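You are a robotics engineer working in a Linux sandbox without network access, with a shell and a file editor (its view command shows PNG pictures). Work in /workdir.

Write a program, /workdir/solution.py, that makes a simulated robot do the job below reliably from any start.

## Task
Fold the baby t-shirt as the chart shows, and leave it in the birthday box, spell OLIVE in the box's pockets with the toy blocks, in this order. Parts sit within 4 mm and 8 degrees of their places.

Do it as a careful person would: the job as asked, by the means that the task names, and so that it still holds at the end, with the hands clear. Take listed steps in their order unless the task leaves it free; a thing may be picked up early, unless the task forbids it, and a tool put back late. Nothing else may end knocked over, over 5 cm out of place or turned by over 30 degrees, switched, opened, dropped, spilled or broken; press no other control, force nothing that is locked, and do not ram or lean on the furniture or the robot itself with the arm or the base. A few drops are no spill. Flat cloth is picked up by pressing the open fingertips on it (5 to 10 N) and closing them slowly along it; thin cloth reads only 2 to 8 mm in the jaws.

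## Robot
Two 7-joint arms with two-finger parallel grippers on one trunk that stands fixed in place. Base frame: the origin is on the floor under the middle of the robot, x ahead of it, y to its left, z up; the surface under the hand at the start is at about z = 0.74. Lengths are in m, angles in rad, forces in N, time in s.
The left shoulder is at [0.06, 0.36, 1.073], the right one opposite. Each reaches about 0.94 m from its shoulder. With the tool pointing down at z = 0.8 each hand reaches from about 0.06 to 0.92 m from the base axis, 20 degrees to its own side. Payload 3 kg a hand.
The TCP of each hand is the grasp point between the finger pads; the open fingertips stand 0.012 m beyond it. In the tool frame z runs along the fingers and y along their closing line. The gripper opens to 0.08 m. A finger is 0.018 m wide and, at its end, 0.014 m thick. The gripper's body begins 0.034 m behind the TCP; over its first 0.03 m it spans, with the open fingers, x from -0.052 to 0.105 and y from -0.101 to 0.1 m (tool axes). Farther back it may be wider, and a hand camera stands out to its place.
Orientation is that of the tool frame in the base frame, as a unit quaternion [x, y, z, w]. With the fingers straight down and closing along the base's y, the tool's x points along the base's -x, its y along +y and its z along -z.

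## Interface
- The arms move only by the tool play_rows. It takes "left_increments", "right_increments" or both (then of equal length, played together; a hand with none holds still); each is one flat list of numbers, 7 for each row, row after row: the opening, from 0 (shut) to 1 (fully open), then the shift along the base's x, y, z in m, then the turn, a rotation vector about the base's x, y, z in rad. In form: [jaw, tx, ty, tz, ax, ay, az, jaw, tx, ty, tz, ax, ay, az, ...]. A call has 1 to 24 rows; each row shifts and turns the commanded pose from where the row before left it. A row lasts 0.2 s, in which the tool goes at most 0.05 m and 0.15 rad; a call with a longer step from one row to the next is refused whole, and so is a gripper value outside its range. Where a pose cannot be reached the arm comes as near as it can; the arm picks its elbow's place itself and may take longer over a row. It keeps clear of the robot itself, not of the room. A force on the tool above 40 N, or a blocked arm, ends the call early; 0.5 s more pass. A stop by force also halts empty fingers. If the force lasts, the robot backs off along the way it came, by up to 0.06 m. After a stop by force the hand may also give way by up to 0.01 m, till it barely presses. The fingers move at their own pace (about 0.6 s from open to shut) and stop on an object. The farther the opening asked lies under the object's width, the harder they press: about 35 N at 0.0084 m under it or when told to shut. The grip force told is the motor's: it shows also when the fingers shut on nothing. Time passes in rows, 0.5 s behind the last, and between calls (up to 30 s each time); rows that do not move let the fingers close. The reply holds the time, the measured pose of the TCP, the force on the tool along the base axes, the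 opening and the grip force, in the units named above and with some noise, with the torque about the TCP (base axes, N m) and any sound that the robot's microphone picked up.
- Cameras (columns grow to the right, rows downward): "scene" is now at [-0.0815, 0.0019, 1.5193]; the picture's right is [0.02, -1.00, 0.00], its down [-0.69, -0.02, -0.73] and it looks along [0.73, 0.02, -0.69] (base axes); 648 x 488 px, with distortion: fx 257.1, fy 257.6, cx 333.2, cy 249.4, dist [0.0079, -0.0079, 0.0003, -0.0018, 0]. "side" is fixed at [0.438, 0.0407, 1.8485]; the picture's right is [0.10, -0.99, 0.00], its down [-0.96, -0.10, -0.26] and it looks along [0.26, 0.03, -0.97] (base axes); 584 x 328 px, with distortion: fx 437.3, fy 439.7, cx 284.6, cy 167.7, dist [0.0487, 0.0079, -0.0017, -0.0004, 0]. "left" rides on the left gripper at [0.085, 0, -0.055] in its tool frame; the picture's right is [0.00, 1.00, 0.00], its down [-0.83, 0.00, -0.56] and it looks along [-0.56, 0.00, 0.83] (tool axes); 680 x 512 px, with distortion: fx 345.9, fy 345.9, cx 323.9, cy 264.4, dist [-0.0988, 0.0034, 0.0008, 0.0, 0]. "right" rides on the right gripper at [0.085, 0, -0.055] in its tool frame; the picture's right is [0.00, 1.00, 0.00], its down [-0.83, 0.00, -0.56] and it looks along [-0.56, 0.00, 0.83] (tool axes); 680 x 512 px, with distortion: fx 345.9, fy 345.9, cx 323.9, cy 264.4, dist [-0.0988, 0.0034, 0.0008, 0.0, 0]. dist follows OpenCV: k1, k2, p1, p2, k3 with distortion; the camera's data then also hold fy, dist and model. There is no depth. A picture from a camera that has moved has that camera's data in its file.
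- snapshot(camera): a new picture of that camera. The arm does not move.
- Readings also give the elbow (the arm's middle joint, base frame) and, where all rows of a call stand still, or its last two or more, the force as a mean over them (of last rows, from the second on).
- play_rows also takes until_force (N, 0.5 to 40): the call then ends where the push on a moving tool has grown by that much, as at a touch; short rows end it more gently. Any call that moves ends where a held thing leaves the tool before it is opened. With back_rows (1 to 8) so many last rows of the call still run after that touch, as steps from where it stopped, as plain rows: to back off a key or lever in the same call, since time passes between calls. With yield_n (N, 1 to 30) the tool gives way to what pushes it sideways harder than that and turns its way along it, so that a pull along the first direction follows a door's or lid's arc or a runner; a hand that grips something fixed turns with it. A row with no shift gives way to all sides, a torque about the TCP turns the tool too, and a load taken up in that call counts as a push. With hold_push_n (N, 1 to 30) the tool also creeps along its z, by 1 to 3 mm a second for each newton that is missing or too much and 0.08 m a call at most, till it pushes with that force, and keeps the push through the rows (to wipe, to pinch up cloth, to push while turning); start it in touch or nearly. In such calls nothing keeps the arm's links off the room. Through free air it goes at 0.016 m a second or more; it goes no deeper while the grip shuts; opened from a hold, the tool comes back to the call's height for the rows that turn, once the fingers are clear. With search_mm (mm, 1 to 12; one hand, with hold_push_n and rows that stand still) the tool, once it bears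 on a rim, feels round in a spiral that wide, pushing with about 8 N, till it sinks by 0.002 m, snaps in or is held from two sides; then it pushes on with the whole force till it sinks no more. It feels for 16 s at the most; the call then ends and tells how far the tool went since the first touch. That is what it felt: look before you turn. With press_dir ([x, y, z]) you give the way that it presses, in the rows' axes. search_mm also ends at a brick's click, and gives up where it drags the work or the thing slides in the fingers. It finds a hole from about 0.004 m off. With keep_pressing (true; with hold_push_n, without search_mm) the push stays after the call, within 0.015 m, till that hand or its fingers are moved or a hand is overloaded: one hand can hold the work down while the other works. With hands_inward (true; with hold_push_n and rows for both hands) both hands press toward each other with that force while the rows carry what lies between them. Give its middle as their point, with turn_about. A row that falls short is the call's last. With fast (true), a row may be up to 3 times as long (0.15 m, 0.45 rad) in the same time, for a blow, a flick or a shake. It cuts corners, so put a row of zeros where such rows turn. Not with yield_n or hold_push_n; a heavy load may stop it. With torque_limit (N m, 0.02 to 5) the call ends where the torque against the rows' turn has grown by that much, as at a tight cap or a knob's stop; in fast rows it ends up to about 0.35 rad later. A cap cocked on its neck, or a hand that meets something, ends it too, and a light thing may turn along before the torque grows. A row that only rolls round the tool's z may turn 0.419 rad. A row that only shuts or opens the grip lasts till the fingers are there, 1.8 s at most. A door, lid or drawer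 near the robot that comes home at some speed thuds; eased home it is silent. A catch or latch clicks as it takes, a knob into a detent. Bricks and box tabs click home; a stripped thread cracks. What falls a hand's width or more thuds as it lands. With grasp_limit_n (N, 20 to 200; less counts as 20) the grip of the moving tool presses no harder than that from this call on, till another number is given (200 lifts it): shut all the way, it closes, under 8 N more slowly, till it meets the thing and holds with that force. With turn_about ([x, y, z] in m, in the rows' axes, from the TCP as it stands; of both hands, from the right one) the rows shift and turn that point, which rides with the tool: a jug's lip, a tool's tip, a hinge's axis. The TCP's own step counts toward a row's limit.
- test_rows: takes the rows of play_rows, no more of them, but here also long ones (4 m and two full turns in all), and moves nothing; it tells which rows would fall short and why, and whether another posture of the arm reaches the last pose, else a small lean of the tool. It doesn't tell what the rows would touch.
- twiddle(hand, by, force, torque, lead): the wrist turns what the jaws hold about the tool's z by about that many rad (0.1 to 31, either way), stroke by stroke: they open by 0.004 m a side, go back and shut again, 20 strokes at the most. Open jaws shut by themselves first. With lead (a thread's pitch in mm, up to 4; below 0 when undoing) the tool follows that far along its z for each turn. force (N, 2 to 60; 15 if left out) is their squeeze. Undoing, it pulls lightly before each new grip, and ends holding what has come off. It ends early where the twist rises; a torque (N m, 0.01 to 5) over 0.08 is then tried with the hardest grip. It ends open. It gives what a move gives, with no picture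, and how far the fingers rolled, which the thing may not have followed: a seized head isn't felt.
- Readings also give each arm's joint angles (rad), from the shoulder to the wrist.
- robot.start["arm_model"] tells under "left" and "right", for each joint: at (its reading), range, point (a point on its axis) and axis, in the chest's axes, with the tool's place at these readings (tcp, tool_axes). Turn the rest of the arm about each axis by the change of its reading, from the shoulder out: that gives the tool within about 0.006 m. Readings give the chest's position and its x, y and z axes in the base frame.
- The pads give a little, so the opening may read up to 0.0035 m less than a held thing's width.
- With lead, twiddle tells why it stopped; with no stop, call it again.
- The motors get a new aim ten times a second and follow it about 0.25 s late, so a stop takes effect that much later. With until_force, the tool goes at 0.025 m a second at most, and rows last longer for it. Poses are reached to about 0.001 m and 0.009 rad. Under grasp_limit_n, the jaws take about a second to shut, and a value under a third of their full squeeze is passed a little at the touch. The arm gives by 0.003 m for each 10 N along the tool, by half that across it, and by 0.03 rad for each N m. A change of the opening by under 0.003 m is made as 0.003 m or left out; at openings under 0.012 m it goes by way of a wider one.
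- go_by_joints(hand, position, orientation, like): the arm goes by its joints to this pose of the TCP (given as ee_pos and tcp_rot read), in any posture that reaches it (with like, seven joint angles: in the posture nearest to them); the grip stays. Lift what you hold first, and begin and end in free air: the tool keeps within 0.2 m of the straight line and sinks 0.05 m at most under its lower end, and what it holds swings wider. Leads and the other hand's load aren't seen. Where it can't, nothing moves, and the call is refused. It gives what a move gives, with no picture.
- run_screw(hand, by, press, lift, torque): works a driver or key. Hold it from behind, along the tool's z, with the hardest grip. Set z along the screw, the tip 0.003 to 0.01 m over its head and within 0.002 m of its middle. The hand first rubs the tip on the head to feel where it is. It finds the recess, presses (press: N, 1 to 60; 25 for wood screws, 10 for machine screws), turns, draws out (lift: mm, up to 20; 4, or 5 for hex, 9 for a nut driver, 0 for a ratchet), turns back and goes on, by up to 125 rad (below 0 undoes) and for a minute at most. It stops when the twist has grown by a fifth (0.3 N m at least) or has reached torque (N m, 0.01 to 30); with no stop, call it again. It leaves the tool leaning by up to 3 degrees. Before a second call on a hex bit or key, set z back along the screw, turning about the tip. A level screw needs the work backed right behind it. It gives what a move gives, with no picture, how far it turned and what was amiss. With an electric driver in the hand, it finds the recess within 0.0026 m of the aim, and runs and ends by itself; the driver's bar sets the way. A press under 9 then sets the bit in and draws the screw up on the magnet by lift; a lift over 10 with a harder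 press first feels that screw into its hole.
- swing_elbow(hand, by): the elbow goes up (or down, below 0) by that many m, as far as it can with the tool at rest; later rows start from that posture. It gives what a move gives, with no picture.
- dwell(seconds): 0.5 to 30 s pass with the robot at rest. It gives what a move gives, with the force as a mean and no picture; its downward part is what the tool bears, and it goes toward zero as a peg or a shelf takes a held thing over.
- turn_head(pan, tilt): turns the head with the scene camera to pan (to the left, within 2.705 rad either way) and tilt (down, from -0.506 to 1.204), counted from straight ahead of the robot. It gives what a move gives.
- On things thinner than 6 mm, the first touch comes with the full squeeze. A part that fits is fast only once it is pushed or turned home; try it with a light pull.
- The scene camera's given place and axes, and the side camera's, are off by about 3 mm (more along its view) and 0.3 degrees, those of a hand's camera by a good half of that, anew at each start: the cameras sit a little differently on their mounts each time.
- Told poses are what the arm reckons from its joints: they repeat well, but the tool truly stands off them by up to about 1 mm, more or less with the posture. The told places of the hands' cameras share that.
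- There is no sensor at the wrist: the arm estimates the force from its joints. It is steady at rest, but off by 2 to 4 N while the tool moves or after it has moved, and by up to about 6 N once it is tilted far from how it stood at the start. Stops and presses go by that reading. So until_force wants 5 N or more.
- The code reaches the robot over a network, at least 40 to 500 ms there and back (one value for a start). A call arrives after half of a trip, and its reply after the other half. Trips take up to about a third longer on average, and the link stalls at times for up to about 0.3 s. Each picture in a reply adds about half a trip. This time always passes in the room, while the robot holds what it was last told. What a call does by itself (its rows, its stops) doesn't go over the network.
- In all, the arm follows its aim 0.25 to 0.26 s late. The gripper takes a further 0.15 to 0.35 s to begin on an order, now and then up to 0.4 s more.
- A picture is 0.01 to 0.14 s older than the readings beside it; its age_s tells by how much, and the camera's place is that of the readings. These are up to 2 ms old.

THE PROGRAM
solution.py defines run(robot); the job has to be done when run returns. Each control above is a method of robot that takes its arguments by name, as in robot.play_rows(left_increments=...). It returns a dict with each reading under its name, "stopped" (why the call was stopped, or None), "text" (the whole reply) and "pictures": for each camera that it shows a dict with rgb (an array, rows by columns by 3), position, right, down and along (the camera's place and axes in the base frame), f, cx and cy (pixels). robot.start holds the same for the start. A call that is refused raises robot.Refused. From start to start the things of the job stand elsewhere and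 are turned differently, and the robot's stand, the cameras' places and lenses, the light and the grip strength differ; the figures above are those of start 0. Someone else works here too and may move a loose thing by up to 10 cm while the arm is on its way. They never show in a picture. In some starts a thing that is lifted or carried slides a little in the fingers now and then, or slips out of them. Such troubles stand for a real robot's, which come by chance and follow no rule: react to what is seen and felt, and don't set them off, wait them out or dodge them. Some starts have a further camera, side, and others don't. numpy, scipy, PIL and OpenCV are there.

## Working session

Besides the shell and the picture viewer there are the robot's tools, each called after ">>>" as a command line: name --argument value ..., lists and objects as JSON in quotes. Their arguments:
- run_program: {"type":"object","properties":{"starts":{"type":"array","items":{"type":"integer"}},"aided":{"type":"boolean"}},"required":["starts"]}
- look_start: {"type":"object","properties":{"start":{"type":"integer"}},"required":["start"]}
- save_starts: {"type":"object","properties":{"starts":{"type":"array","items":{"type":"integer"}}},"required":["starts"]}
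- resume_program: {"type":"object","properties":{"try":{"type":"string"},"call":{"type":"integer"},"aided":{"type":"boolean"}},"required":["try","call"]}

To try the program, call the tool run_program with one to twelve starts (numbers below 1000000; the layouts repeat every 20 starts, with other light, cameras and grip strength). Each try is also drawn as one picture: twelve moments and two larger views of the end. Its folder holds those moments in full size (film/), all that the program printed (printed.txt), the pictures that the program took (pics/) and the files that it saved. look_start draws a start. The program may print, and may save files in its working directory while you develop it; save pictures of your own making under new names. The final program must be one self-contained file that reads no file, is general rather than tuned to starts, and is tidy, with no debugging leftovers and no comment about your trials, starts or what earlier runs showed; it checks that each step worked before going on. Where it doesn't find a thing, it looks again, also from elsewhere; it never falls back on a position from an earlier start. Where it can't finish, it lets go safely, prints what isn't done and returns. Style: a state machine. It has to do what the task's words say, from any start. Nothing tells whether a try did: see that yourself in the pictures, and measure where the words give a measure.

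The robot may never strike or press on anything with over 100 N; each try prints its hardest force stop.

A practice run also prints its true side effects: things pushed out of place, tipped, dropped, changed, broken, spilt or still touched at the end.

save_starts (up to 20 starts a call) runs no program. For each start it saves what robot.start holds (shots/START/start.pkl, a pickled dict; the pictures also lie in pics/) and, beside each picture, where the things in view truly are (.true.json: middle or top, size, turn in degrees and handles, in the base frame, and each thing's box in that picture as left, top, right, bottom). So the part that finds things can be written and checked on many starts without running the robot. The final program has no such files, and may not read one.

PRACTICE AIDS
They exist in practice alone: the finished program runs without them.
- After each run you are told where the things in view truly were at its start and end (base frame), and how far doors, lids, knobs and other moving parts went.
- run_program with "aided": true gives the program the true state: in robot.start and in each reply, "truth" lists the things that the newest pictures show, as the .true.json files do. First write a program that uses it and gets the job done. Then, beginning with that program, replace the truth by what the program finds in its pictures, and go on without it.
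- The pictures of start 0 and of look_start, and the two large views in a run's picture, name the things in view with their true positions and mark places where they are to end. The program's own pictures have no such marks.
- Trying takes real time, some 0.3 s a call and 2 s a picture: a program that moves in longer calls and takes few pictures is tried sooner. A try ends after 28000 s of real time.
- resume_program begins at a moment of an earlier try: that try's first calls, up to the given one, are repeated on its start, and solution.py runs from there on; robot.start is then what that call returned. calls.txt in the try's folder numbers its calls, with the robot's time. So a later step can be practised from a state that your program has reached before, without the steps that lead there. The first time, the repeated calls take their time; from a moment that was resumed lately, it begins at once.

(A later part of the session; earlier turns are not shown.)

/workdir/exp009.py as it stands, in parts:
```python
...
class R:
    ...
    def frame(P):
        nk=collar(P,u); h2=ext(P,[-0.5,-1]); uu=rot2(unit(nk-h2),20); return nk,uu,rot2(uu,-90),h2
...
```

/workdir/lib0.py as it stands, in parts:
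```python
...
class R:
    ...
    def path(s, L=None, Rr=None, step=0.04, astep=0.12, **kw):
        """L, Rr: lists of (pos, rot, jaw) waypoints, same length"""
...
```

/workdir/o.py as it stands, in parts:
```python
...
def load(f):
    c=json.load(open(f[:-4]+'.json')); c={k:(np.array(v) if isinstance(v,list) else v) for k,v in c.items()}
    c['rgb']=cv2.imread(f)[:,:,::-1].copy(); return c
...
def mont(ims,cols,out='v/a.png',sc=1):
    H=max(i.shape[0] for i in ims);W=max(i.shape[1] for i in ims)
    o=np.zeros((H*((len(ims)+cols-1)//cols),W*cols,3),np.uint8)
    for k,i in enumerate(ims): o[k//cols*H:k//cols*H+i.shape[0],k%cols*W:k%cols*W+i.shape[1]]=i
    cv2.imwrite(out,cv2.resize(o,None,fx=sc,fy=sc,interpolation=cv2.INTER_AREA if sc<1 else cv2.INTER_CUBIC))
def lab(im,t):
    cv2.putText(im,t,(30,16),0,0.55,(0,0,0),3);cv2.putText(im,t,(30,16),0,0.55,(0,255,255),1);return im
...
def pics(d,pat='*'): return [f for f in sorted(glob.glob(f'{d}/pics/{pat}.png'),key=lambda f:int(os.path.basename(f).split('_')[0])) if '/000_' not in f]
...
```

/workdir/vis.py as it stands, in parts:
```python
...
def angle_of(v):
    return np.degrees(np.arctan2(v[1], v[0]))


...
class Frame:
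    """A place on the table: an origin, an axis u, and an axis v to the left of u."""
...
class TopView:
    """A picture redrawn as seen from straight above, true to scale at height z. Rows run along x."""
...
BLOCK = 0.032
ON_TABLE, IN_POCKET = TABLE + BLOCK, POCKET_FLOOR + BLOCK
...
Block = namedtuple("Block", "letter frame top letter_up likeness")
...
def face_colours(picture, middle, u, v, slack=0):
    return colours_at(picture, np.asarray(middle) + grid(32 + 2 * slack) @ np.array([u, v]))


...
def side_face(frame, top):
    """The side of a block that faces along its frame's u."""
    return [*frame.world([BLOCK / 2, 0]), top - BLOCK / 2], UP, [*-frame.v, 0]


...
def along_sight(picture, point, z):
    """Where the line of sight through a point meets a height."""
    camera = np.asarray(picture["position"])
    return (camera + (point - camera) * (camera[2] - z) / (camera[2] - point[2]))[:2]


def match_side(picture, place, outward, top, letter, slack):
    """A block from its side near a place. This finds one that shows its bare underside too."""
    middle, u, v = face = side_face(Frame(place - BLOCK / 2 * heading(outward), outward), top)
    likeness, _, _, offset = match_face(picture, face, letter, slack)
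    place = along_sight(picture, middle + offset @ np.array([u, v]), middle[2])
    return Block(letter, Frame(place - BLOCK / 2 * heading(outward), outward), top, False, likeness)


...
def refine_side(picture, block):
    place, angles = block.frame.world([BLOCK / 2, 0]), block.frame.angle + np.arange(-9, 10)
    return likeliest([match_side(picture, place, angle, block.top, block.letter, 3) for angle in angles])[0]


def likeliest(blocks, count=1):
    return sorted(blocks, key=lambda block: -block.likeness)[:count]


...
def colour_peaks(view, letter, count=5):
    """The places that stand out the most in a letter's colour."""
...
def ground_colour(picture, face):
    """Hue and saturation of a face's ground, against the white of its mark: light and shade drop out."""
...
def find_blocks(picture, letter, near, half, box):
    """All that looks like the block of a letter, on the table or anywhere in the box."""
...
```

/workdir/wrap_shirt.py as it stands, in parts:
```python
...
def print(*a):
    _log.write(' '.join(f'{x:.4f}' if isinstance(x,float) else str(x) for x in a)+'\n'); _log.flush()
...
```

View /workdir/v/a.png

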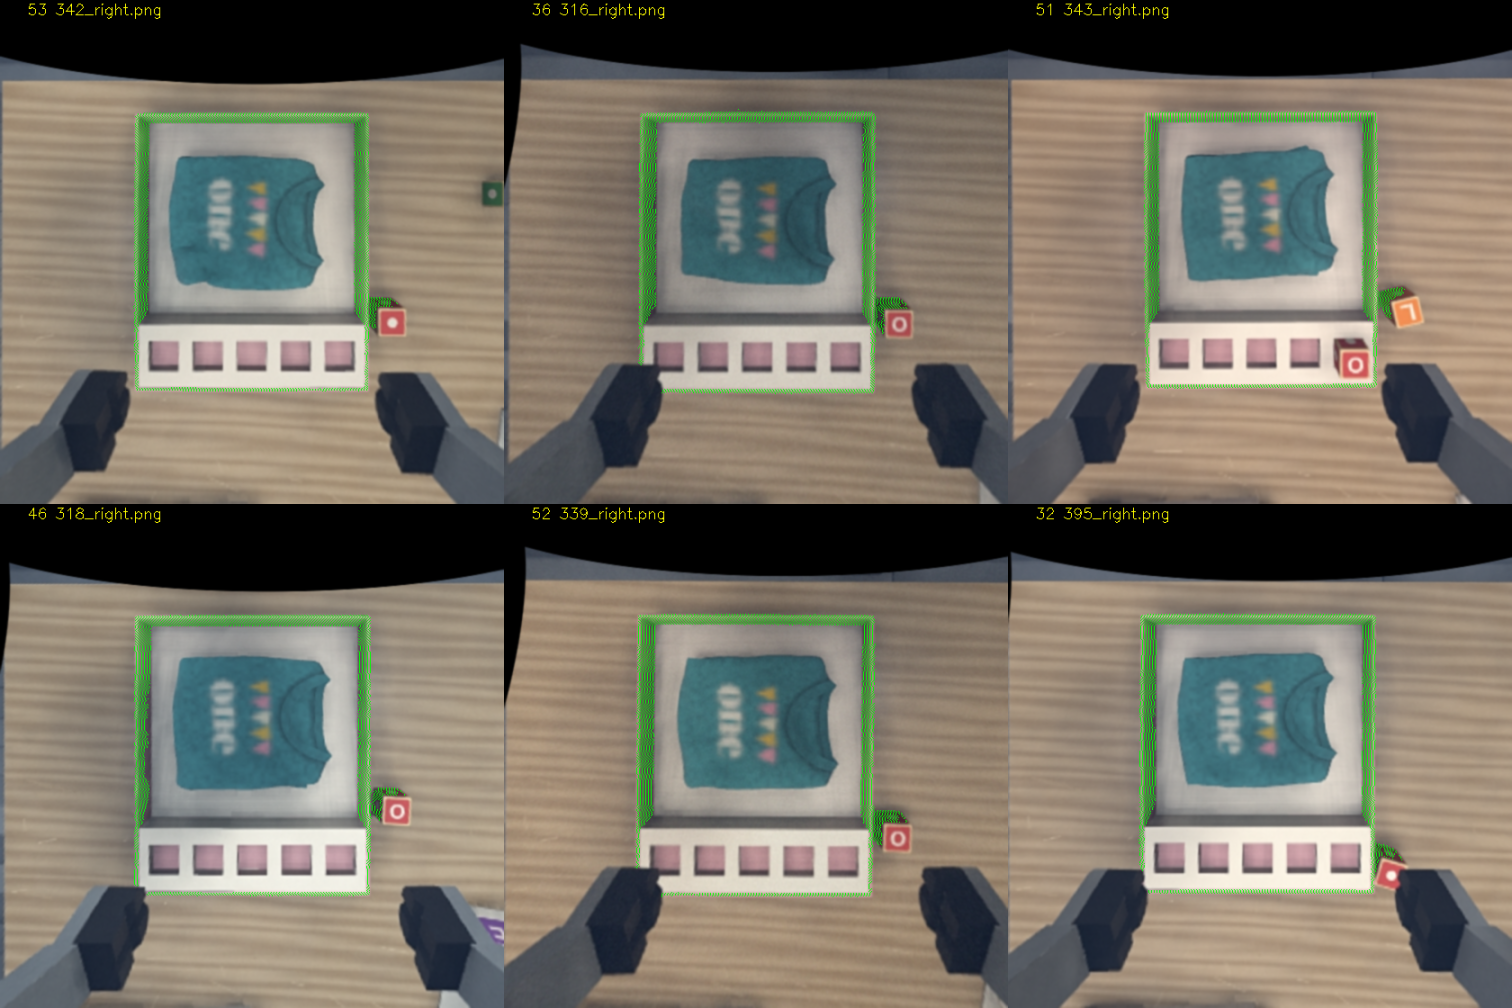

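```bash
cd /workdir; cat > t31.py <<'E'
import glob,re,os
for d in sorted(glob.glob('runs/0[34]*')):
    f=d+'/calls.txt'
    if not os.path.exists(f): continue
    L=open(f).read().splitlines()
    for i,l in enumerate(L):
        if 'left the tool' in l: print(d, l[:200])
E
python3 t31.py | head -5; head -c 600 runs/040_start51/calls.txt; echo; ls runs/040_start51; grep -h -B3 -A2 "left the tool" runs/040_start51/printed.txt | head -30; cat mk.sh; cat wrap_shirt.py | head -60
```

```text
1 2.8 s play_rows
2 2.9 s snapshot
3 6.2 s play_rows
4 8.2 s play_rows
5 11.6 s play_rows
6 15.3 s play_rows
7 17.6 s play_rows
8 20.3 s play_rows
9 20.4 s snapshot
10 25.6 s play_rows
11 26.5 s play_rows
12 28.4 s play_rows
13 29.5 s play_rows
14 32.3 s play_rows
15 32.4 s snapshot
16 35.3 s play_rows
17 36.9 s play_rows
18 40.2 s play_rows
19 44.0 s play_rows
20 50.7 s play_rows
21 52.7 s play_rows
22 52.8 s snapshot
23 55.9 s play_rows
24 56.9 s play_rows
25 58.8 s play_rows
26 59.8 s play_rows
27 62.9 s play_rows
28 63.0 s snapshot
29 66.7 s play_rows
30 72.5 s play_rows
31 78.9 s play_row
calls.txt
film
film.png
pics
printed.txt
solution.py
243 s: fetch
262 s: choose
262 s: insert
    stopped in row 2 (right hand): the held thing left the tool; the commanded pose is now the measured one
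276 s: survey
293 s: choose
--
348 s: survey
359 s: choose
359 s: insert
    stopped in row 2 (right hand): the held thing left the tool; the commanded pose is now the measured one
372 s: survey
388 s: choose
--
454 s: insert
474 s: choose
474 s: fetch
    stopped in row 8 (left hand): the held thing left the tool; the commanded pose is now the measured one
489 s: survey
495 s: choose
--
534 s: insert
554 s: choose
554 s: fetch
    stopped in row 5 (left hand): the held thing left the tool; the commanded pose is now the measured one
570 s: survey
579 s: choose
#!/bin/bash
# mk.sh extra files...   (no args: the deliverable, debug lines stripped)
cd /workdir
python3 - "$@" <<'P'
import glob,sys
parts=[open(f).read().strip('\n') for f in sorted(glob.glob('src/*.py'))]
open('vis.py','w').write('\n\n\n'.join(parts)+'\n')
text='\n\n\n'.join(parts+[open(f).read().strip('\n') for f in sys.argv[1:]])+'\n'
if len(sys.argv)==1: text=''.join(l for l in text.splitlines(True) if not l.rstrip().endswith('# dbg'))
open('solution.py','w').write(text)
P


# ---- experiment wrapper
import time, traceback, builtins
_log=open('log.txt','w')
np.set_printoptions(precision=4,suppress=True,linewidth=200)
def print(*a):
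    _log.write(' '.join(f'{x:.4f}' if isinstance(x,float) else str(x) for x in a)+'\n'); _log.flush()
IDS= {0: [0.6577, -0.0452, 1.0077], 1: [0.6605, -0.153, 1.0781], 2: [0.5659, -0.1448, 1.0394], 3: [0.5265, -0.13, 1.0866], 4: [0.5378, -0.1067, 1.015], 5: [0.6299, -0.1142, 1.0629], 6: [0.6469, -0.1997, 1.0478], 7: [0.5886, -0.1674, 1.0523], 8: [0.6442, -0.1307, 1.0904], 9: [0.5019, -0.229, 1.0721], 10: [0.4821, -0.0498, 1.0445], 11: [0.6222, -0.1398, 1.0833], 12: [0.6463, -0.1083, 1.0255], 13: [0.5315, -0.1118, 1.0808], 14: [0.6714, -0.1139, 1.0905], 15: [0.48, -0.0727, 1.0371], 16: [0.6711, -0.1308, 1.0329], 17: [0.4089, -0.039, 1.0803], 18: [0.5803, -0.1012, 1.0886], 19: [0.5134, -0.0854, 0.9853]}
IDS.update({29:[0.5908, -0.3212, 1.0407],49:[0.5285, -0.2181, 1.0253]})
SHIRT_LOG=True
def sid(robot):
    p=np.array(robot.start['right_ee_pos'])
    return min(IDS,key=lambda k:np.linalg.norm(p-IDS[k]))
class Spy:
    def __init__(s,robot): s.r=robot; s.start=robot.start; s.Refused=robot.Refused; s.truth=None; s.last=robot.start; s.n=0
    def __getattr__(s,n):
        def f(**k):
            r=getattr(s.r,n)(**k); s.n+=1
            try:
                if 'left_ee_pos' in r: s.last=r
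                if r.get('stopped') and 'as much as was asked' not in r['stopped']: print('    STOP',s.n,r['stopped'][:110])
                if r.get('truth'):
                    s.truth=r['truth']
                    if n=='snapshot' and k['camera']!='scene':
                        for t in r['truth']:
                            if 'block' in t['name'] and np.linalg.norm(np.array(t['centre'][:2])-s.last[k['camera']+'_ee_pos'][:2])<0.04: print('      tb',t['name'][:3],t['centre'],t['yaw']+90,t['tilt'])
                            if 'birth' in t['name'] and 'centre' in t and k['camera']=='right': print('      tbox',t.get('centre'),t.get('yaw'))
                            if 'shirt' in t['name'] and SHIRT_LOG and str(t)!=getattr(s,'__dict__').get('seen'): s.seen=str(t); print('      truth',{k:t[k] for k in ('top_z','own_corners','lies_open','neck','size') if k in t})
            except Exception as e: print('spy',repr(e))
            return r
        return f
```

```bash
cd /workdir; awk '/survey/{f=1} f' runs/041_start55/log.txt | cut -c1-200 | grep -n "" | sed -n '1,200p' | grep -v "seat\|took\|down\|over\|touch\|pockets\|tbox" | tail -60; sed -n 140,345p src/a_base.py
```

```text
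123:    saw L [0.6689 0.1025] 98.1806 (0.772, False, 0.8401961922645569)
125:      all [('red', [0.841, -0.203, 0.779], 0), ('ora', [0.669, 0.102, 0.756], 180), ('gre', [0.906, 0.368, 0.756], 0), ('blu', [0.686, 0.297, 0.756], 0), ('pur', [0.738, 0.444, 0.756], 0)]
126:    saw I [0.9047 0.3681] 38.2938 (0.772, True, 0.9423800706863403)
127:    saw E [0.7367 0.4441] -9.6529 (0.772, True, 0.9374794960021973)
128:    saw V [0.685 0.297] 24.7517 (0.772, True, 0.9219534993171692)
129:    saw L [0.6689 0.1025] 98.1806 (0.772, False, 0.8401961922645569)
130:    saw I [0.9047 0.3681] 38.2938 (0.772, True, 0.9423800706863403)
131:    saw E [0.7367 0.4441] -9.6529 (0.772, True, 0.9374794960021973)
132:    saw V [0.685 0.297] 24.7517 (0.772, True, 0.9219534993171692)
133:    saw L [0.6689 0.1025] 98.1806 (0.772, False, 0.8401961922645569)
134:426 s: choose
135:    letter L
136:426 s: roll
137:      tb ora [0.669, 0.102, 0.756] 188.0000 180
138:    the L is no longer where it was
139:434 s: survey
141:      all [('red', [0.841, -0.203, 0.779], 0), ('ora', [0.669, 0.102, 0.756], 180), ('gre', [0.906, 0.368, 0.756], 0), ('blu', [0.686, 0.297, 0.756], 0), ('pur', [0.738, 0.444, 0.756], 0)]
142:    box (array([ 0.8421, -0.3026]), 0.0)
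148:    saw I [0.9049 0.3681] 38.5471 (0.772, True, 0.9473774433135986)
149:    saw E [0.7369 0.4441] -9.5600 (0.772, True, 0.9353912472724915)
150:    saw V [0.6851 0.2971] 24.7563 (0.772, True, 0.9187928438186646)
151:    saw L [0.6691 0.103 ] 98.9508 (0.772, False, 0.8253979682922363)
153:      all [('red', [0.841, -0.203, 0.779], 0), ('ora', [0.669, 0.102, 0.756], 180), ('gre', [0.906, 0.368, 0.756], 0), ('blu', [0.686, 0.297, 0.756], 0), ('pur', [0.738, 0.444, 0.756], 0)]
154:    saw I [0.9049 0.3681] 38.5471 (0.772, True, 0.9473774433135986)
155:    saw E [0.7369 0.4441] -9.5600 (0.772, True, 0.9353912472724915)
156:    saw V [0.6851 0.2971] 24.7563 (0.772, True, 0.9187928438186646)
157:    saw L [0.6691 0.103 ] 98.9508 (0.772, False, 0.8253979682922363)
158:    saw I [0.9049 0.3681] 38.5471 (0.772, True, 0.9473774433135986)
159:    saw E [0.7369 0.4441] -9.5600 (0.772, True, 0.9353912472724915)
160:    saw V [0.6851 0.2971] 24.7563 (0.772, True, 0.9187928438186646)
161:    saw L [0.6691 0.103 ] 98.9508 (0.772, False, 0.8253979682922363)
162:451 s: choose
163:    letter L
164:451 s: roll
165:      tb ora [0.669, 0.102, 0.756] 188.0000 180
166:    the L is no longer where it was
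167:458 s: survey
169:      all [('red', [0.841, -0.203, 0.779], 0), ('ora', [0.669, 0.102, 0.756], 180), ('gre', [0.906, 0.368, 0.756], 0), ('blu', [0.686, 0.297, 0.756], 0), ('pur', [0.738, 0.444, 0.756], 0)]
170:    box (array([ 0.8422, -0.3026]), -0.375)
176:    saw I [0.9049 0.3682] 38.5113 (0.772, True, 0.9405274391174316)
177:    saw E [0.7368 0.4442] -10.2299 (0.772, True, 0.9402841329574585)
178:    saw V [0.6849 0.2971] 24.5590 (0.772, True, 0.9263285994529724)
179:    saw L [0.6691 0.1027] 98.3709 (0.772, False, 0.8097296953201294)
181:      all [('red', [0.841, -0.203, 0.779], 0), ('ora', [0.669, 0.102, 0.756], 180), ('gre', [0.906, 0.368, 0.756], 0), ('blu', [0.686, 0.297, 0.756], 0), ('pur', [0.738, 0.444, 0.756], 0)]
182:    saw I [0.9049 0.3682] 38.5113 (0.772, True, 0.9405274391174316)
183:    saw E [0.7368 0.4442] -10.2299 (0.772, True, 0.9402841329574585)
184:    saw V [0.6849 0.2971] 24.5590 (0.772, True, 0.9263285994529724)
185:    saw L [0.6691 0.1027] 98.3709 (0.772, False, 0.8097296953201294)
186:    saw I [0.9049 0.3682] 38.5113 (0.772, True, 0.9405274391174316)
187:    saw E [0.7368 0.4442] -10.2299 (0.772, True, 0.9402841329574585)
188:    saw V [0.6849 0.2971] 24.5590 (0.772, True, 0.9263285994529724)
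189:    saw L [0.6691 0.1027] 98.3709 (0.772, False, 0.8097296953201294)
190:476 s: choose
191:    letter L
192:476 s: roll
193:      tb ora [0.669, 0.102, 0.756] 188.0000 180
194:    the L is no longer where it was
195:483 s: survey
197:      all [('red', [0.841, -0.203, 0.779], 0), ('ora', [0.669, 0.102, 0.756], 180), ('gre', [0.906, 0.368, 0.756], 0), ('blu', [0.686, 0.297, 0.756], 0), ('pur', [0.738, 0.444, 0.756], 0)]
198:    box (array([ 0.8418, -0.3033]), 0.0)
class Arms:
    """Moves the two hands through poses and keeps the newest readings."""

    def __init__(self, robot):
        self.robot = robot
        self.reading = robot.start if "left_ee_pos" in robot.start else robot.dwell(seconds=0.5)
        self.jaw = {h: 0.0 if self.grip(h) > 3 else min(1.0, self.width(h) / FULL_OPENING) for h in HANDS}
        self.mount_errors = {h: [] for h in HANDS}

    def width(self, hand):
        return self.reading[hand + "_width"]

    def grip(self, hand):
        return self.reading[hand + "_grip_force"]

    def pose(self, hand):
        rotation = Rotation.from_quat(self.reading[hand + "_tcp_rot"])
        up = -rotation.apply([0, 0, 1])
        lean = np.degrees(np.arccos(min(up[2], 1.0))) * unit(up[:2])
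        ahead = -(swing(lean).inv() * rotation).apply([1, 0, 0])
        position = np.array(self.reading[hand + "_ee_pos"])
        return np.array([*position, wrapped(angle_of(ahead), easy_yaw(hand, position)), *lean])

    def poses(self):
        return {h: self.pose(h) for h in HANDS}

    def picture(self, camera):
        """A new picture; that of a hand's camera comes with the camera's corrected place."""
        picture = self.robot.snapshot(camera=camera)["pictures"][camera]
        if camera not in HANDS:
            return picture
        errors = self.mount_errors[camera]
        if self.width(camera) > FULL_OPENING - 0.0005:
            errors.append(mount_error(picture))
        if not errors:
            return picture
        shift = rotation_of(self.pose(camera)).apply(np.median(errors, axis=0))
        return dict(picture, position=np.asarray(picture["position"]) + shift)

    def play(self, rows, **options):
        """Plays rows (a list for each hand); tells why they were stopped, or None."""
        count = len(next(iter(rows.values())))
        for first in range(0, count, 24):
            part = {h: rows[h][first:first + 24] for h in rows}
            increments = {h + "_increments": [float(x) for row in part[h] for x in row] for h in part}
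            self.reading = self.robot.play_rows(**increments, **options)
            self.jaw.update({h: part[h][-1][0] for h in part})
            if self.reading["stopped"]:
                return self.reading["stopped"]
        return None

    def set_jaws(self, hands, *openings, **options):
        return self.play({h: [[opening] + [0] * 6 for opening in openings] for h in hands}, **options)

    @staticmethod
    def leg(hand, start, end, count):
        """Shifts and turns that lead from one pose to another in so many rows."""
        poses = [start] + [in_reach(hand, start + (end - start) * k / count) for k in range(1, count)] + [end]
        turns = [rotation_of(p) for p in poses]
        return np.array([[*(q[:3] - p[:3]), *(b * a.inv()).as_rotvec()]
                         for p, q, a, b in zip(poses, poses[1:], turns, turns[1:])])

    def move(self, paths, jaw=None, step=0.049, exact=True, **options):
        """Takes each hand through its list of poses, in step with the other."""
        now = {h: self.pose(h) for h in paths}
        rows = {h: [] for h in paths}
        for goals in zip(*paths.values()):
            goal = {h: in_reach(h, p) for h, p in zip(paths, goals)}
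            count = int(max(max(np.linalg.norm(goal[h][:3] - now[h][:3]) / step,
                                np.linalg.norm(goal[h][3:] - now[h][3:]) / 8.4) for h in paths)) + 1
            while True:
                legs = {h: self.leg(h, now[h], goal[h], count) for h in paths}
                if max(np.linalg.norm(leg[:, 3:], axis=1).max() for leg in legs.values()) < 0.149:
                    break
                count += 1
                if count > 80:
                    raise Trouble("there is no smooth way to a pose")
            for h in paths:
                opening = jaw.get(h) if isinstance(jaw, dict) else jaw
                rows[h] += [[self.jaw[h] if opening is None else opening, *row] for row in legs[h]]
            now = goal
        stopped = self.play(rows, **options)
        if stopped and "left the tool" in stopped:
            raise Slipped(stopped)
        if stopped and "until_force" not in options:
            raise Trouble(stopped)
        if exact and not options and any(np.linalg.norm(self.pose(h)[:3] - now[h][:3]) > 0.01 for h in paths):
            raise Trouble("a hand fell short of its pose")
        return stopped

    def go(self, hand, *poses, **options):
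        return self.move({hand: poses}, **options)

    def rise(self, hands, z):
        low = [h for h in hands if self.pose(h)[2] < z - 0.005]
        if low:
            self.move({h: [at_height(self.pose(h), z)] for h in low})

    def let_go(self):
        """Opens the hands a little where they are and lifts them clear."""
        self.play({h: [[min(1.0, self.width(h) / FULL_OPENING + 0.25)] + [0] * 6] for h in HANDS})
        self.rise(HANDS, 0.86)


# ---------------------------------------------------------------- pictures

def project(picture, points):
    """Pixels of points in the base frame."""
    ray = points - np.asarray(picture["position"])
    depth = np.maximum(ray @ np.asarray(picture["along"]), 1e-3)
    x, y = ray @ np.asarray(picture["right"]) / depth, ray @ np.asarray(picture["down"]) / depth
    k1, k2, p1, p2, k3 = picture.get("dist", [0] * 5)
    r2 = np.minimum(x * x + y * y, 2.5)
    gain = 1 + r2 * (k1 + r2 * (k2 + r2 * k3))
    column = picture["cx"] + picture["f"] * (x * gain + 2 * p1 * x * y + p2 * (r2 + 2 * x * x))
    row = picture["cy"] + picture.get("fy", picture["f"]) * (y * gain + p1 * (r2 + 2 * y * y) + 2 * p2 * x * y)
    return np.stack([column, row], -1)


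def colours_at(picture, points):
    """The picture's colours at a two-dimensional array of points; black where it does not reach."""
    pixels = project(picture, points).astype(np.float32)
    return cv2.remap(picture["rgb"], pixels[..., 0], pixels[..., 1], cv2.INTER_LINEAR).astype(np.float32)


def peak_of(values, places):
    """The place of the largest value, between the samples."""
    k = int(np.clip(np.argmax(values), 1, len(values) - 2))
    before, top, after = values[k - 1:k + 2]
    offset = 0.5 * (after - before) / max(2 * top - before - after, 1e-9)
    return places[k] + (places[1] - places[0]) * np.clip(offset, -1, 1)


def mount_error(picture):
    """How far a hand's camera sits off its told place (tool axes), from where it sees the open pads."""
    face, pad_back, pad_end = 0.009, 0.04956, 0.0104
    camera = dict(picture, position=CAMERA_ON_TOOL, right=[0, 1, 0], down=[-0.829, 0, -0.559], along=[-0.559, 0, 0.829])
    z, y = np.arange(-0.008, 0.022, 0.0002), np.arange(-0.06, 0.06, 0.0002)
    zs, ys = np.meshgrid(z, y, indexing="ij")
    grey = cv2.GaussianBlur(colours_at(camera, np.dstack([0 * ys + face, ys, zs])).mean(-1), (0, 0), 2)
    rise_z, rise_y = np.gradient(np.log(grey + 10))
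    backs, ends = [], []
    for side in (1, -1):
        near = np.abs(side * y - pad_back) < 0.0045
        backs.append(peak_of(side * rise_y[(z > -0.002) & (z < 0.005)].mean(0)[near], y[near]))
        near = np.abs(z - pad_end) < 0.006
        profile = rise_z[:, np.abs(backs[-1] - side * 0.0045 - y) < 0.0025].mean(1)[near]
        ends.append((profile.max(), peak_of(profile, z[near])))
    scale = (backs[0] - backs[1]) / 2 / pad_back
    error = [(CAMERA_ON_TOOL[0] - face) * (1 / scale - 1), -np.mean(backs) / scale,
             pad_end - CAMERA_ON_TOOL[2] - (max(ends)[1] - CAMERA_ON_TOOL[2]) / scale]
    return np.clip(error, -0.004, 0.004)


class TopView:
    """A picture redrawn as seen from straight above, true to scale at height z. Rows run along x."""

    def __init__(self, picture, z, middle, half, pixel=0.001, blur=1.0):
        self.pixel = pixel
        self.corner = np.asarray(middle, float) - half
        x, y = (np.arange(0, 2 * h, pixel) for h in np.broadcast_to(half, 2))
        self.places = np.stack(np.meshgrid(x, y, indexing="ij"), -1) + self.corner
        image = colours_at(picture, np.dstack([self.places, np.full(self.places.shape[:2], z)]))
        self.seen = image.sum(-1) > 0
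        self.image = cv2.GaussianBlur(image, (0, 0), blur)
        self.r, self.g, self.b = np.moveaxis(self.image / (self.image.sum(-1, keepdims=True) + 20), -1, 0)

    def outlines(self, mask, least_area=0.0):
        """The outlines of a mask's patches, the largest first."""
        contours, _ = cv2.findContours(mask.astype(np.uint8), cv2.RETR_EXTERNAL, cv2.CHAIN_APPROX_NONE)
        contours = [c for c in contours if cv2.contourArea(c) * self.pixel ** 2 > least_area]
        return [c[:, 0, ::-1] * self.pixel + self.corner for c in sorted(contours, key=cv2.contourArea, reverse=True)]

    def sample(self, layer, places):
        """A layer of this view at a two-dimensional array of places."""
        cells = ((places - self.corner) / self.pixel).astype(np.float32)
        return cv2.remap(layer.astype(np.float32), cells[..., 1], cells[..., 0], cv2.INTER_LINEAR,
                         borderMode=cv2.BORDER_REPLICATE)

    def best_frame(self, layer, points, weights, guess, shift, turn):
        """The frame near a guess in which the weighted points gather the most of a layer, and that sum."""
        grid = np.linspace(-1, 1, 9)
        offsets = np.stack(np.meshgrid(grid, grid), -1).reshape(-1, 1, 2)
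        while shift > self.pixel / 3:
            angles = guess.angle + turn * grid[::2]
            sums = np.array([self.sample(layer, guess.origin + shift * offsets + turned(points, a)) @ weights
                             for a in angles])
            i, k = np.unravel_index(np.argmax(sums), sums.shape)
            guess = Frame(guess.origin + shift * offsets[k, 0], angles[i])
            shift, turn = shift / 2.5, turn / 2
        return guess, sums[i, k]


def opened(mask, size):
    return cv2.morphologyEx(mask.astype(np.uint8), cv2.MORPH_OPEN, np.ones((size, size))) > 0


def closed(mask, size):
    return cv2.morphologyEx(mask.astype(np.uint8), cv2.MORPH_CLOSE, np.ones((size, size))) > 0


def middle_of(outline):
    moments = cv2.moments((outline * 1000).astype(np.float32))
    return np.array([moments["m10"], moments["m01"]]) / moments["m00"] / 1000
```

```bash
cd /workdir; cat > t32.py <<'E'
import o, numpy as np, cv2, os
from vis import *
d='runs/041_start55'
ims=[]
for f in o.pics(d,'*')[-16:]:
    c=o.load(f)
    print(f, c['position'].round(3))
    if c['position'][2]<0.95 and 'scene' not in f:
        found=find_blocks(c,'L',(0.669,0.102),0.13,Frame((0.841,-0.3),0))
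        print([(b.frame.origin.round(4),b.frame.angle,b[2:]) for b in found])
        ims.append(o.lab(c['rgb'][:,:,::-1].copy(),os.path.basename(f)))
        v=TopView(c,ON_TABLE,(0.669,0.102),0.05,0.0002)
        ims.append(np.ascontiguousarray(v.image[...,::-1].astype(np.uint8)))
o.mont(ims[:2],2)
E
python3 t32.py
# where real slips ended
for d in runs/03[0-9]_* runs/04*; do for f in $d/log.txt; do [ -f $f ] && awk -v d=$d '/STOP.*left the tool/{s=$0; n=1; next} n&&/saw/{c++} n&&/letter/{l=$2} n&&/all \[/{print d, substr(s,1,50), substr($0,1,220); n=0}' $f; done; done | cut -c1-260 | head -40; grep -c "left the tool" runs/0[34]*/printed.txt | grep -v ":0"
```

```text
runs/041_start55/pics/346_left.png [0.657 0.187 0.903]
[]
runs/041_start55/pics/351_right.png [ 0.662 -0.302  1.079]
runs/041_start55/pics/353_left.png [0.639 0.372 1.1  ]
runs/041_start55/pics/356_right.png [ 0.637 -0.003  1.097]
runs/041_start55/pics/358_left.png [0.64 0.55 1.1 ]
runs/041_start55/pics/360_left.png [0.656 0.186 0.902]
[]
runs/041_start55/pics/365_right.png [ 0.661 -0.303  1.079]
runs/041_start55/pics/367_left.png [0.638 0.37  1.1  ]
runs/041_start55/pics/369_right.png [ 0.636 -0.002  1.096]
runs/041_start55/pics/371_left.png [0.639 0.553 1.101]
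runs/041_start55/pics/373_left.png [0.657 0.187 0.902]
[]
runs/041_start55/pics/379_right.png [ 0.662 -0.302  1.079]
runs/041_start55/pics/381_left.png [0.64  0.369 1.101]
runs/041_start55/pics/383_right.png [ 0.638 -0.002  1.098]
runs/041_start55/pics/385_left.png [0.639 0.552 1.099]
runs/041_start55/pics/387_left.png [0.657 0.186 0.903]
[]
runs/041_start34     STOP 133 stopped in row 2 (right hand): the he       all [('red', [0.665, -0.001, 0.756], 0), ('ora', [0.6, 0.423, 0.756], 0), ('gre', [0.943, 0.39, 0.756], 0), ('blu', [0.792, 0.353, 0.756], 0), ('pur', [0.713, 0.449, 0.756], 0)]
runs/041_start34     STOP 147 stopped in row 3 (right hand): the he       all [('red', [0.706, -0.075, 0.756], 90), ('ora', [0.6, 0.423, 0.756], 0), ('gre', [0.943, 0.39, 0.756], 0), ('blu', [0.792, 0.353, 0.756], 0), ('pur', [0.713, 0.449, 0.756], 0)]
runs/041_start34     STOP 174 stopped in row 6 (right hand): the he       all [('red', [0.688, -0.039, 0.756], 90), ('ora', [0.6, 0.423, 0.756], 0), ('gre', [0.943, 0.39, 0.756], 0), ('blu', [0.792, 0.353, 0.756], 0), ('pur', [0.713, 0.449, 0.756], 0)]
runs/041_start55     STOP 158 stopped in row 2 (right hand): the he       all [('red', [0.841, -0.203, 0.779], 0), ('ora', [0.669, 0.102, 0.756], 180), ('gre', [0.906, 0.368, 0.756], 0), ('blu', [0.686, 0.297, 0.756], 0), ('pur', [0.738, 0.444, 0.756], 0)]
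runs/039_start33/printed.txt:1
runs/039_start34/printed.txt:1
runs/039_start35/printed.txt:1
runs/039_start38/printed.txt:2
runs/039_start40/printed.txt:2
runs/039_start44/printed.txt:1
runs/039_start89/printed.txt:2
runs/040_start46/printed.txt:1
runs/040_start48/printed.txt:3
runs/040_start51/printed.txt:4
runs/040_start55/printed.txt:2
```

View /workdir/v/a.png

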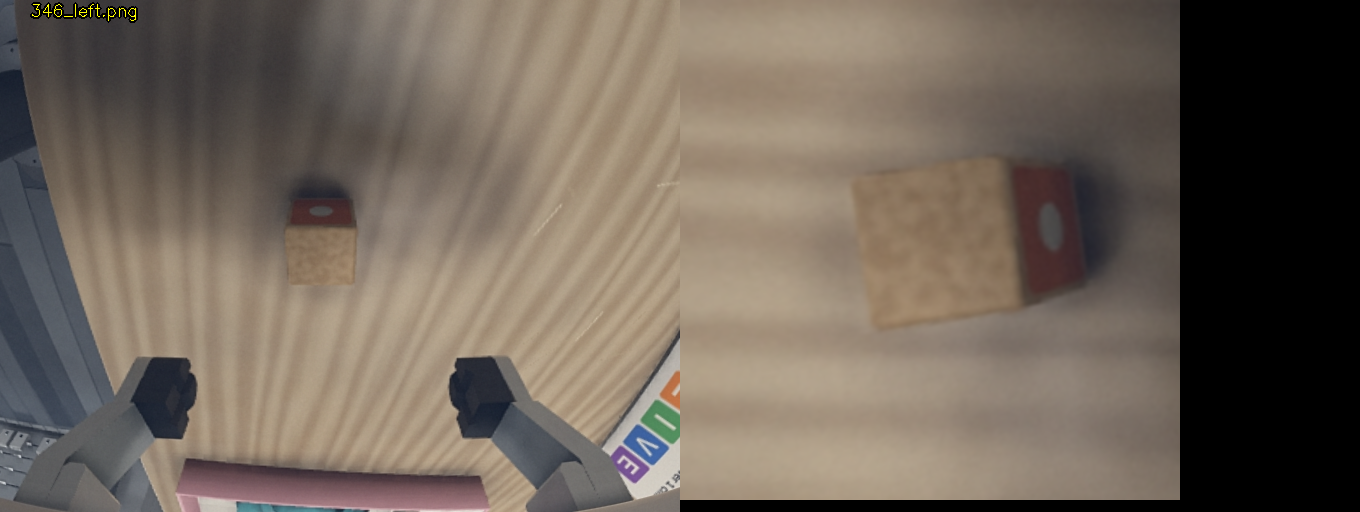

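```bash
cd /workdir; cat > t33.py <<'E'
import o, numpy as np, cv2, os
from vis import *
picture=o.load('runs/041_start55/pics/346_left.png'); letter='L'
near=np.array((0.669,0.102))
for peak in colour_peaks(TopView(picture, ON_TABLE, near, 0.13, 0.002), letter):
    peak=np.append(peak,ON_TABLE); top=ON_TABLE
    facing = angle_of(np.asarray(picture["position"]) - peak)
    sides = [match_side(picture, along_sight(picture, peak, top - BLOCK / 2), facing + angle, top, letter, 26) for angle in range(-50, 51, 10)]
    print(peak, [(b.frame.origin.round(3),round(b.frame.angle),round(b.likeness,2)) for b in likeliest(sides,3)])
    for b in likeliest(sides,2):
        b=refine_side(picture,b); print('   ',b.frame.origin,b.frame.angle,b.likeness,ground_colour(picture,side_face(b.frame,b.top)))
b=Block('L',Frame((0.669,0.1025),98.2),ON_TABLE,False,0.8)
b=refine_side(picture,b); print('   ',b.frame.origin,b.frame.angle,b.likeness,ground_colour(picture,side_face(b.frame,b.top)))
print(face_colours(picture,*side_face(b.frame,b.top))[::3,::3].min(-1).round())
E
python3 t33.py
```

```text
[0.667 0.106 0.772] [(array([0.687, 0.101]), 147, 0.44), (array([0.685, 0.099]), 137, 0.41), (array([0.672, 0.057]), 127, 0.38)]
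    [0.68794977 0.10207608] 151.0816433219763 0.4426306486129761 [41.1649169921875, 0.11897938698530197]
    [0.68696061 0.10074232] 146.0816433219763 0.4303627610206604 [43.72805404663086, 0.09721087664365768]
[ 0.767 -0.028  0.772] [(array([ 0.793, -0.067]), 167, 0.45), (array([ 0.791, -0.07 ]), 157, 0.44), (array([ 0.82 , -0.065]), 147, 0.4)]
    [ 0.79273956 -0.06723632] 166.0842700311721 0.45685845613479614 [22.39193344116211, 0.05681242793798447]
    [ 0.79219345 -0.06728621] 163.0842700311721 0.45237424969673157 [20.998889923095703, 0.05271953344345093]
[0.567 0.142 0.772] [(array([0.577, 0.123]), 77, 0.42), (array([0.575, 0.124]), 67, 0.41), (array([0.571, 0.117]), 57, 0.39)]
    [0.57864122 0.12370419] 81.74322495040535 0.39294835925102234 [32.335548400878906, 0.037502042949199677]
    [0.57702538 0.12341741] 74.74322495040535 0.38273686170578003 [30.901334762573242, 0.02923828549683094]
[ 0.615 -0.028  0.772] [(array([ 0.636, -0.04 ]), 89, 0.58), (array([ 0.633, -0.044]), 79, 0.58), (array([ 0.64, -0.04]), 99, 0.58)]
    [ 0.63937683 -0.03606424] 97.98719962727007 0.5376464128494263 [30.810287475585938, 0.07239065319299698]
    [ 0.63102964 -0.04167973] 69.98719962727007 0.5598732233047485 [29.646909713745117, 0.08007440716028214]
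[0.563 0.028 0.772] [(array([ 0.531, -0.041]), 69, 0.43), (array([ 0.536, -0.044]), 89, 0.42), (array([ 0.54 , -0.044]), 99, 0.42)]
    [ 0.53261263 -0.04700487] 78.48261224080625 0.4225832223892212 [224.51983642578125, 0.2571629583835602]
    [ 0.53410012 -0.04894968] 85.48261224080625 0.43482792377471924 [223.64796447753906, 0.24880941212177277]
    [0.66696734 0.10268391] 98.2 0.7913785576820374 [11.651287078857422, 0.7899369597434998]
[[56. 49. 43. 42. 42. 43. 44. 41. 41. 44. 59.]
 [60. 46. 41. 40. 40. 42. 40. 41. 40. 41. 51.]
 [66. 41. 39. 38. 40. 39. 39. 39. 40. 40. 51.]
 [66. 44. 39. 40. 40. 46. 44. 39. 41. 41. 52.]
 [67. 45. 42. 43. 60. 70. 69. 50. 44. 43. 51.]
 [68. 46. 44. 43. 73. 73. 73. 69. 44. 46. 54.]
 [68. 47. 43. 46. 69. 76. 75. 53. 45. 45. 54.]
 [71. 48. 46. 45. 44. 56. 53. 44. 46. 45. 53.]
 [75. 45. 43. 44. 44. 45. 45. 44. 45. 45. 57.]
 [75. 47. 44. 44. 45. 43. 43. 44. 45. 45. 56.]
 [81. 63. 60. 58. 61. 60. 57. 57. 54. 52. 61.]]
```

```bash
cd /workdir; for f in runs/039*/printed.txt runs/040*/printed.txt; do awk -v d=$f '/ s: /{st=$3} /left the (tool|jaws)/{print d, st, $3,$4,$5}' $f; done; for s in 45 109; do echo == $s; awk '/fingers came down/{c++} c>=1' runs/041_start$s/log.txt | grep -v "seat\|tbox\|truth" | cut -c1-200 | head -24; done; grep -n "came down" -B6 runs/041_start109/log.txt | head -12; grep -n "came down" -B6 runs/041_start45/log.txt | head -12
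```

```text
runs/039_start33/printed.txt fetch row 2 (left
runs/039_start34/printed.txt fetch row 7 (left
runs/039_start35/printed.txt fetch row 4 (left
runs/039_start38/printed.txt insert row 6 (right
runs/039_start38/printed.txt fetch row 2 (left
runs/039_start40/printed.txt insert row 2 (right
runs/039_start40/printed.txt fetch row 9 (left
runs/039_start44/printed.txt fetch row 9 (left
runs/039_start89/printed.txt insert row 12 (right
runs/039_start89/printed.txt insert row 6 (right
runs/040_start46/printed.txt fetch row 4 (left
runs/040_start48/printed.txt fetch row 8 (left
runs/040_start48/printed.txt insert row 4 (right
runs/040_start48/printed.txt insert row 2 (right
runs/040_start51/printed.txt insert row 2 (right
runs/040_start51/printed.txt insert row 2 (right
runs/040_start51/printed.txt fetch row 8 (left
runs/040_start51/printed.txt fetch row 5 (left
runs/040_start55/printed.txt fetch row 2 (left
runs/040_start55/printed.txt fetch row 6 (left
== 45
    the fingers came down on something
392 s: survey
      all [('red', [0.873, -0.154, 0.756], 90), ('ora', [0.73, -0.001, 0.756], 0), ('gre', [0.66, -0.001, 0.756], 0), ('blu', [0.66, 0.1, 0.756], 0), ('pur', [0.611, -0.089, 0.756], 0)]
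    box (array([ 0.8391, -0.3016]), -0.375)
    saw L [ 0.7285 -0.0031] 0.4061 (0.772, True, 0.9698185324668884)
    saw I [ 0.6582 -0.002 ] 0.4940 (0.772, True, 0.9657551646232605)
    saw E [ 0.6098 -0.0901] 0.0352 (0.772, True, 0.9565608501434326)
    saw L [ 0.7285 -0.0031] 0.4061 (0.772, True, 0.9698185324668884)
    saw I [ 0.6582 -0.002 ] 0.4940 (0.772, True, 0.9657551646232605)
    saw E [ 0.6098 -0.0901] 0.0352 (0.772, True, 0.9565608501434326)
    saw V [0.6586 0.1005] -0.3804 (0.772, True, 0.9348700642585754)
      tb ora [0.73, -0.001, 0.756] 0.0000 0
      all [('red', [0.873, -0.154, 0.756], 90), ('ora', [0.73, -0.001, 0.756], 0), ('gre', [0.66, -0.001, 0.756], 0), ('blu', [0.66, 0.1, 0.756], 0), ('pur', [0.611, -0.089, 0.756], 0)]
    saw L [ 0.7285 -0.0031] 0.4061 (0.772, True, 0.9698185324668884)
    saw I [ 0.6582 -0.002 ] 0.4940 (0.772, True, 0.9657551646232605)
    saw E [ 0.6098 -0.0901] 0.0352 (0.772, True, 0.9565608501434326)
    saw V [0.6586 0.1005] -0.3804 (0.772, True, 0.9348700642585754)
    saw O [ 0.8698 -0.1538] -0.2593 (0.772, False, 0.8754603266716003)
    saw L [ 0.7285 -0.0031] 0.4061 (0.772, True, 0.9698185324668884)
    saw I [ 0.6582 -0.002 ] 0.4940 (0.772, True, 0.9657551646232605)
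    saw E [ 0.6098 -0.0901] 0.0352 (0.772, True, 0.9565608501434326)
    saw V [0.6586 0.1005] -0.3804 (0.772, True, 0.9348700642585754)
    saw O [ 0.8698 -0.1538] -0.2593 (0.772, False, 0.8754603266716003)
410 s: choose
== 109
    the fingers came down on something
502 s: survey
      all [('red', [0.842, -0.403, 0.779], 0), ('ora', [0.841, -0.451, 0.779], 0), ('gre', [0.747, -0.397, 0.761], 87), ('blu', [0.693, 0.092, 0.756], 0), ('pur', [0.675, 0.244, 0.756], 0)]
    box (array([ 0.8402, -0.5026]), -0.375)
    saw I [ 0.7463 -0.3982] 28.4667 (np.float64(0.779), False, 0.8142138719558716)
    saw E [0.6752 0.2434] -27.5431 (0.772, True, 0.9533266425132751)
    saw V [0.6924 0.0918] 53.6010 (0.772, True, 0.9359861612319946)
    saw I [ 0.7463 -0.3982] 28.4667 (np.float64(0.779), False, 0.8142138719558716)
      all [('red', [0.842, -0.403, 0.779], 0), ('ora', [0.841, -0.451, 0.779], 0), ('gre', [0.747, -0.397, 0.761], 87), ('blu', [0.693, 0.092, 0.756], 0), ('pur', [0.675, 0.244, 0.756], 0)]
    saw E [0.6752 0.2434] -27.5431 (0.772, True, 0.9533266425132751)
    saw V [0.6924 0.0918] 53.6010 (0.772, True, 0.9359861612319946)
    saw I [ 0.7463 -0.3982] 28.4667 (np.float64(0.779), False, 0.8142138719558716)
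    saw E [0.6752 0.2434] -27.5431 (0.772, True, 0.9533266425132751)
    saw V [0.6924 0.0918] 53.6010 (0.772, True, 0.9359861612319946)
    saw I [ 0.7463 -0.3982] 28.4667 (np.float64(0.779), False, 0.8142138719558716)
521 s: choose
    letter I
521 s: fetch
      tb gre [0.747, -0.397, 0.761] 207.0000 87
    saw I [ 0.7491 -0.3993] 27.8411 (np.float64(0.779), False, 0.8196922540664673)
    the fingers came down on something
532 s: survey
      all [('red', [0.842, -0.403, 0.779], 0), ('ora', [0.841, -0.451, 0.779], 0), ('gre', [0.747, -0.397, 0.761], 87), ('blu', [0.693, 0.092, 0.756], 0), ('pur', [0.675, 0.244, 0.756], 0)]
    box (array([ 0.8403, -0.5029]), -0.1273956298828125)
222-491 s: choose
223-    letter I
224-491 s: fetch
225-      tb gre [0.747, -0.397, 0.761] 207.0000 87
226-      tbox [0.725, -0.5, 0.757] -90.0000
227-    saw I [ 0.749  -0.3993] 27.1544 (np.float64(0.779), False, 0.8210299015045166)
228:    the fingers came down on something
--
249-521 s: choose
250-    letter I
251-521 s: fetch
252-      tb gre [0.747, -0.397, 0.761] 207.0000 87
167-377 s: choose
168-    letter O
169-377 s: fetch
170-      tb red [0.873, -0.154, 0.756] 0.0000 90
171-      tbox [0.725, -0.3, 0.757] -90.0000
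172-    saw O [ 0.8739 -0.1538] -89.7852 (0.772, False, 0.8182770609855652)
173:    the fingers came down on something
--
204-410 s: choose
205-    letter O
206-410 s: fetch
207-      tb red [0.873, -0.154, 0.756] 0.0000 90
```

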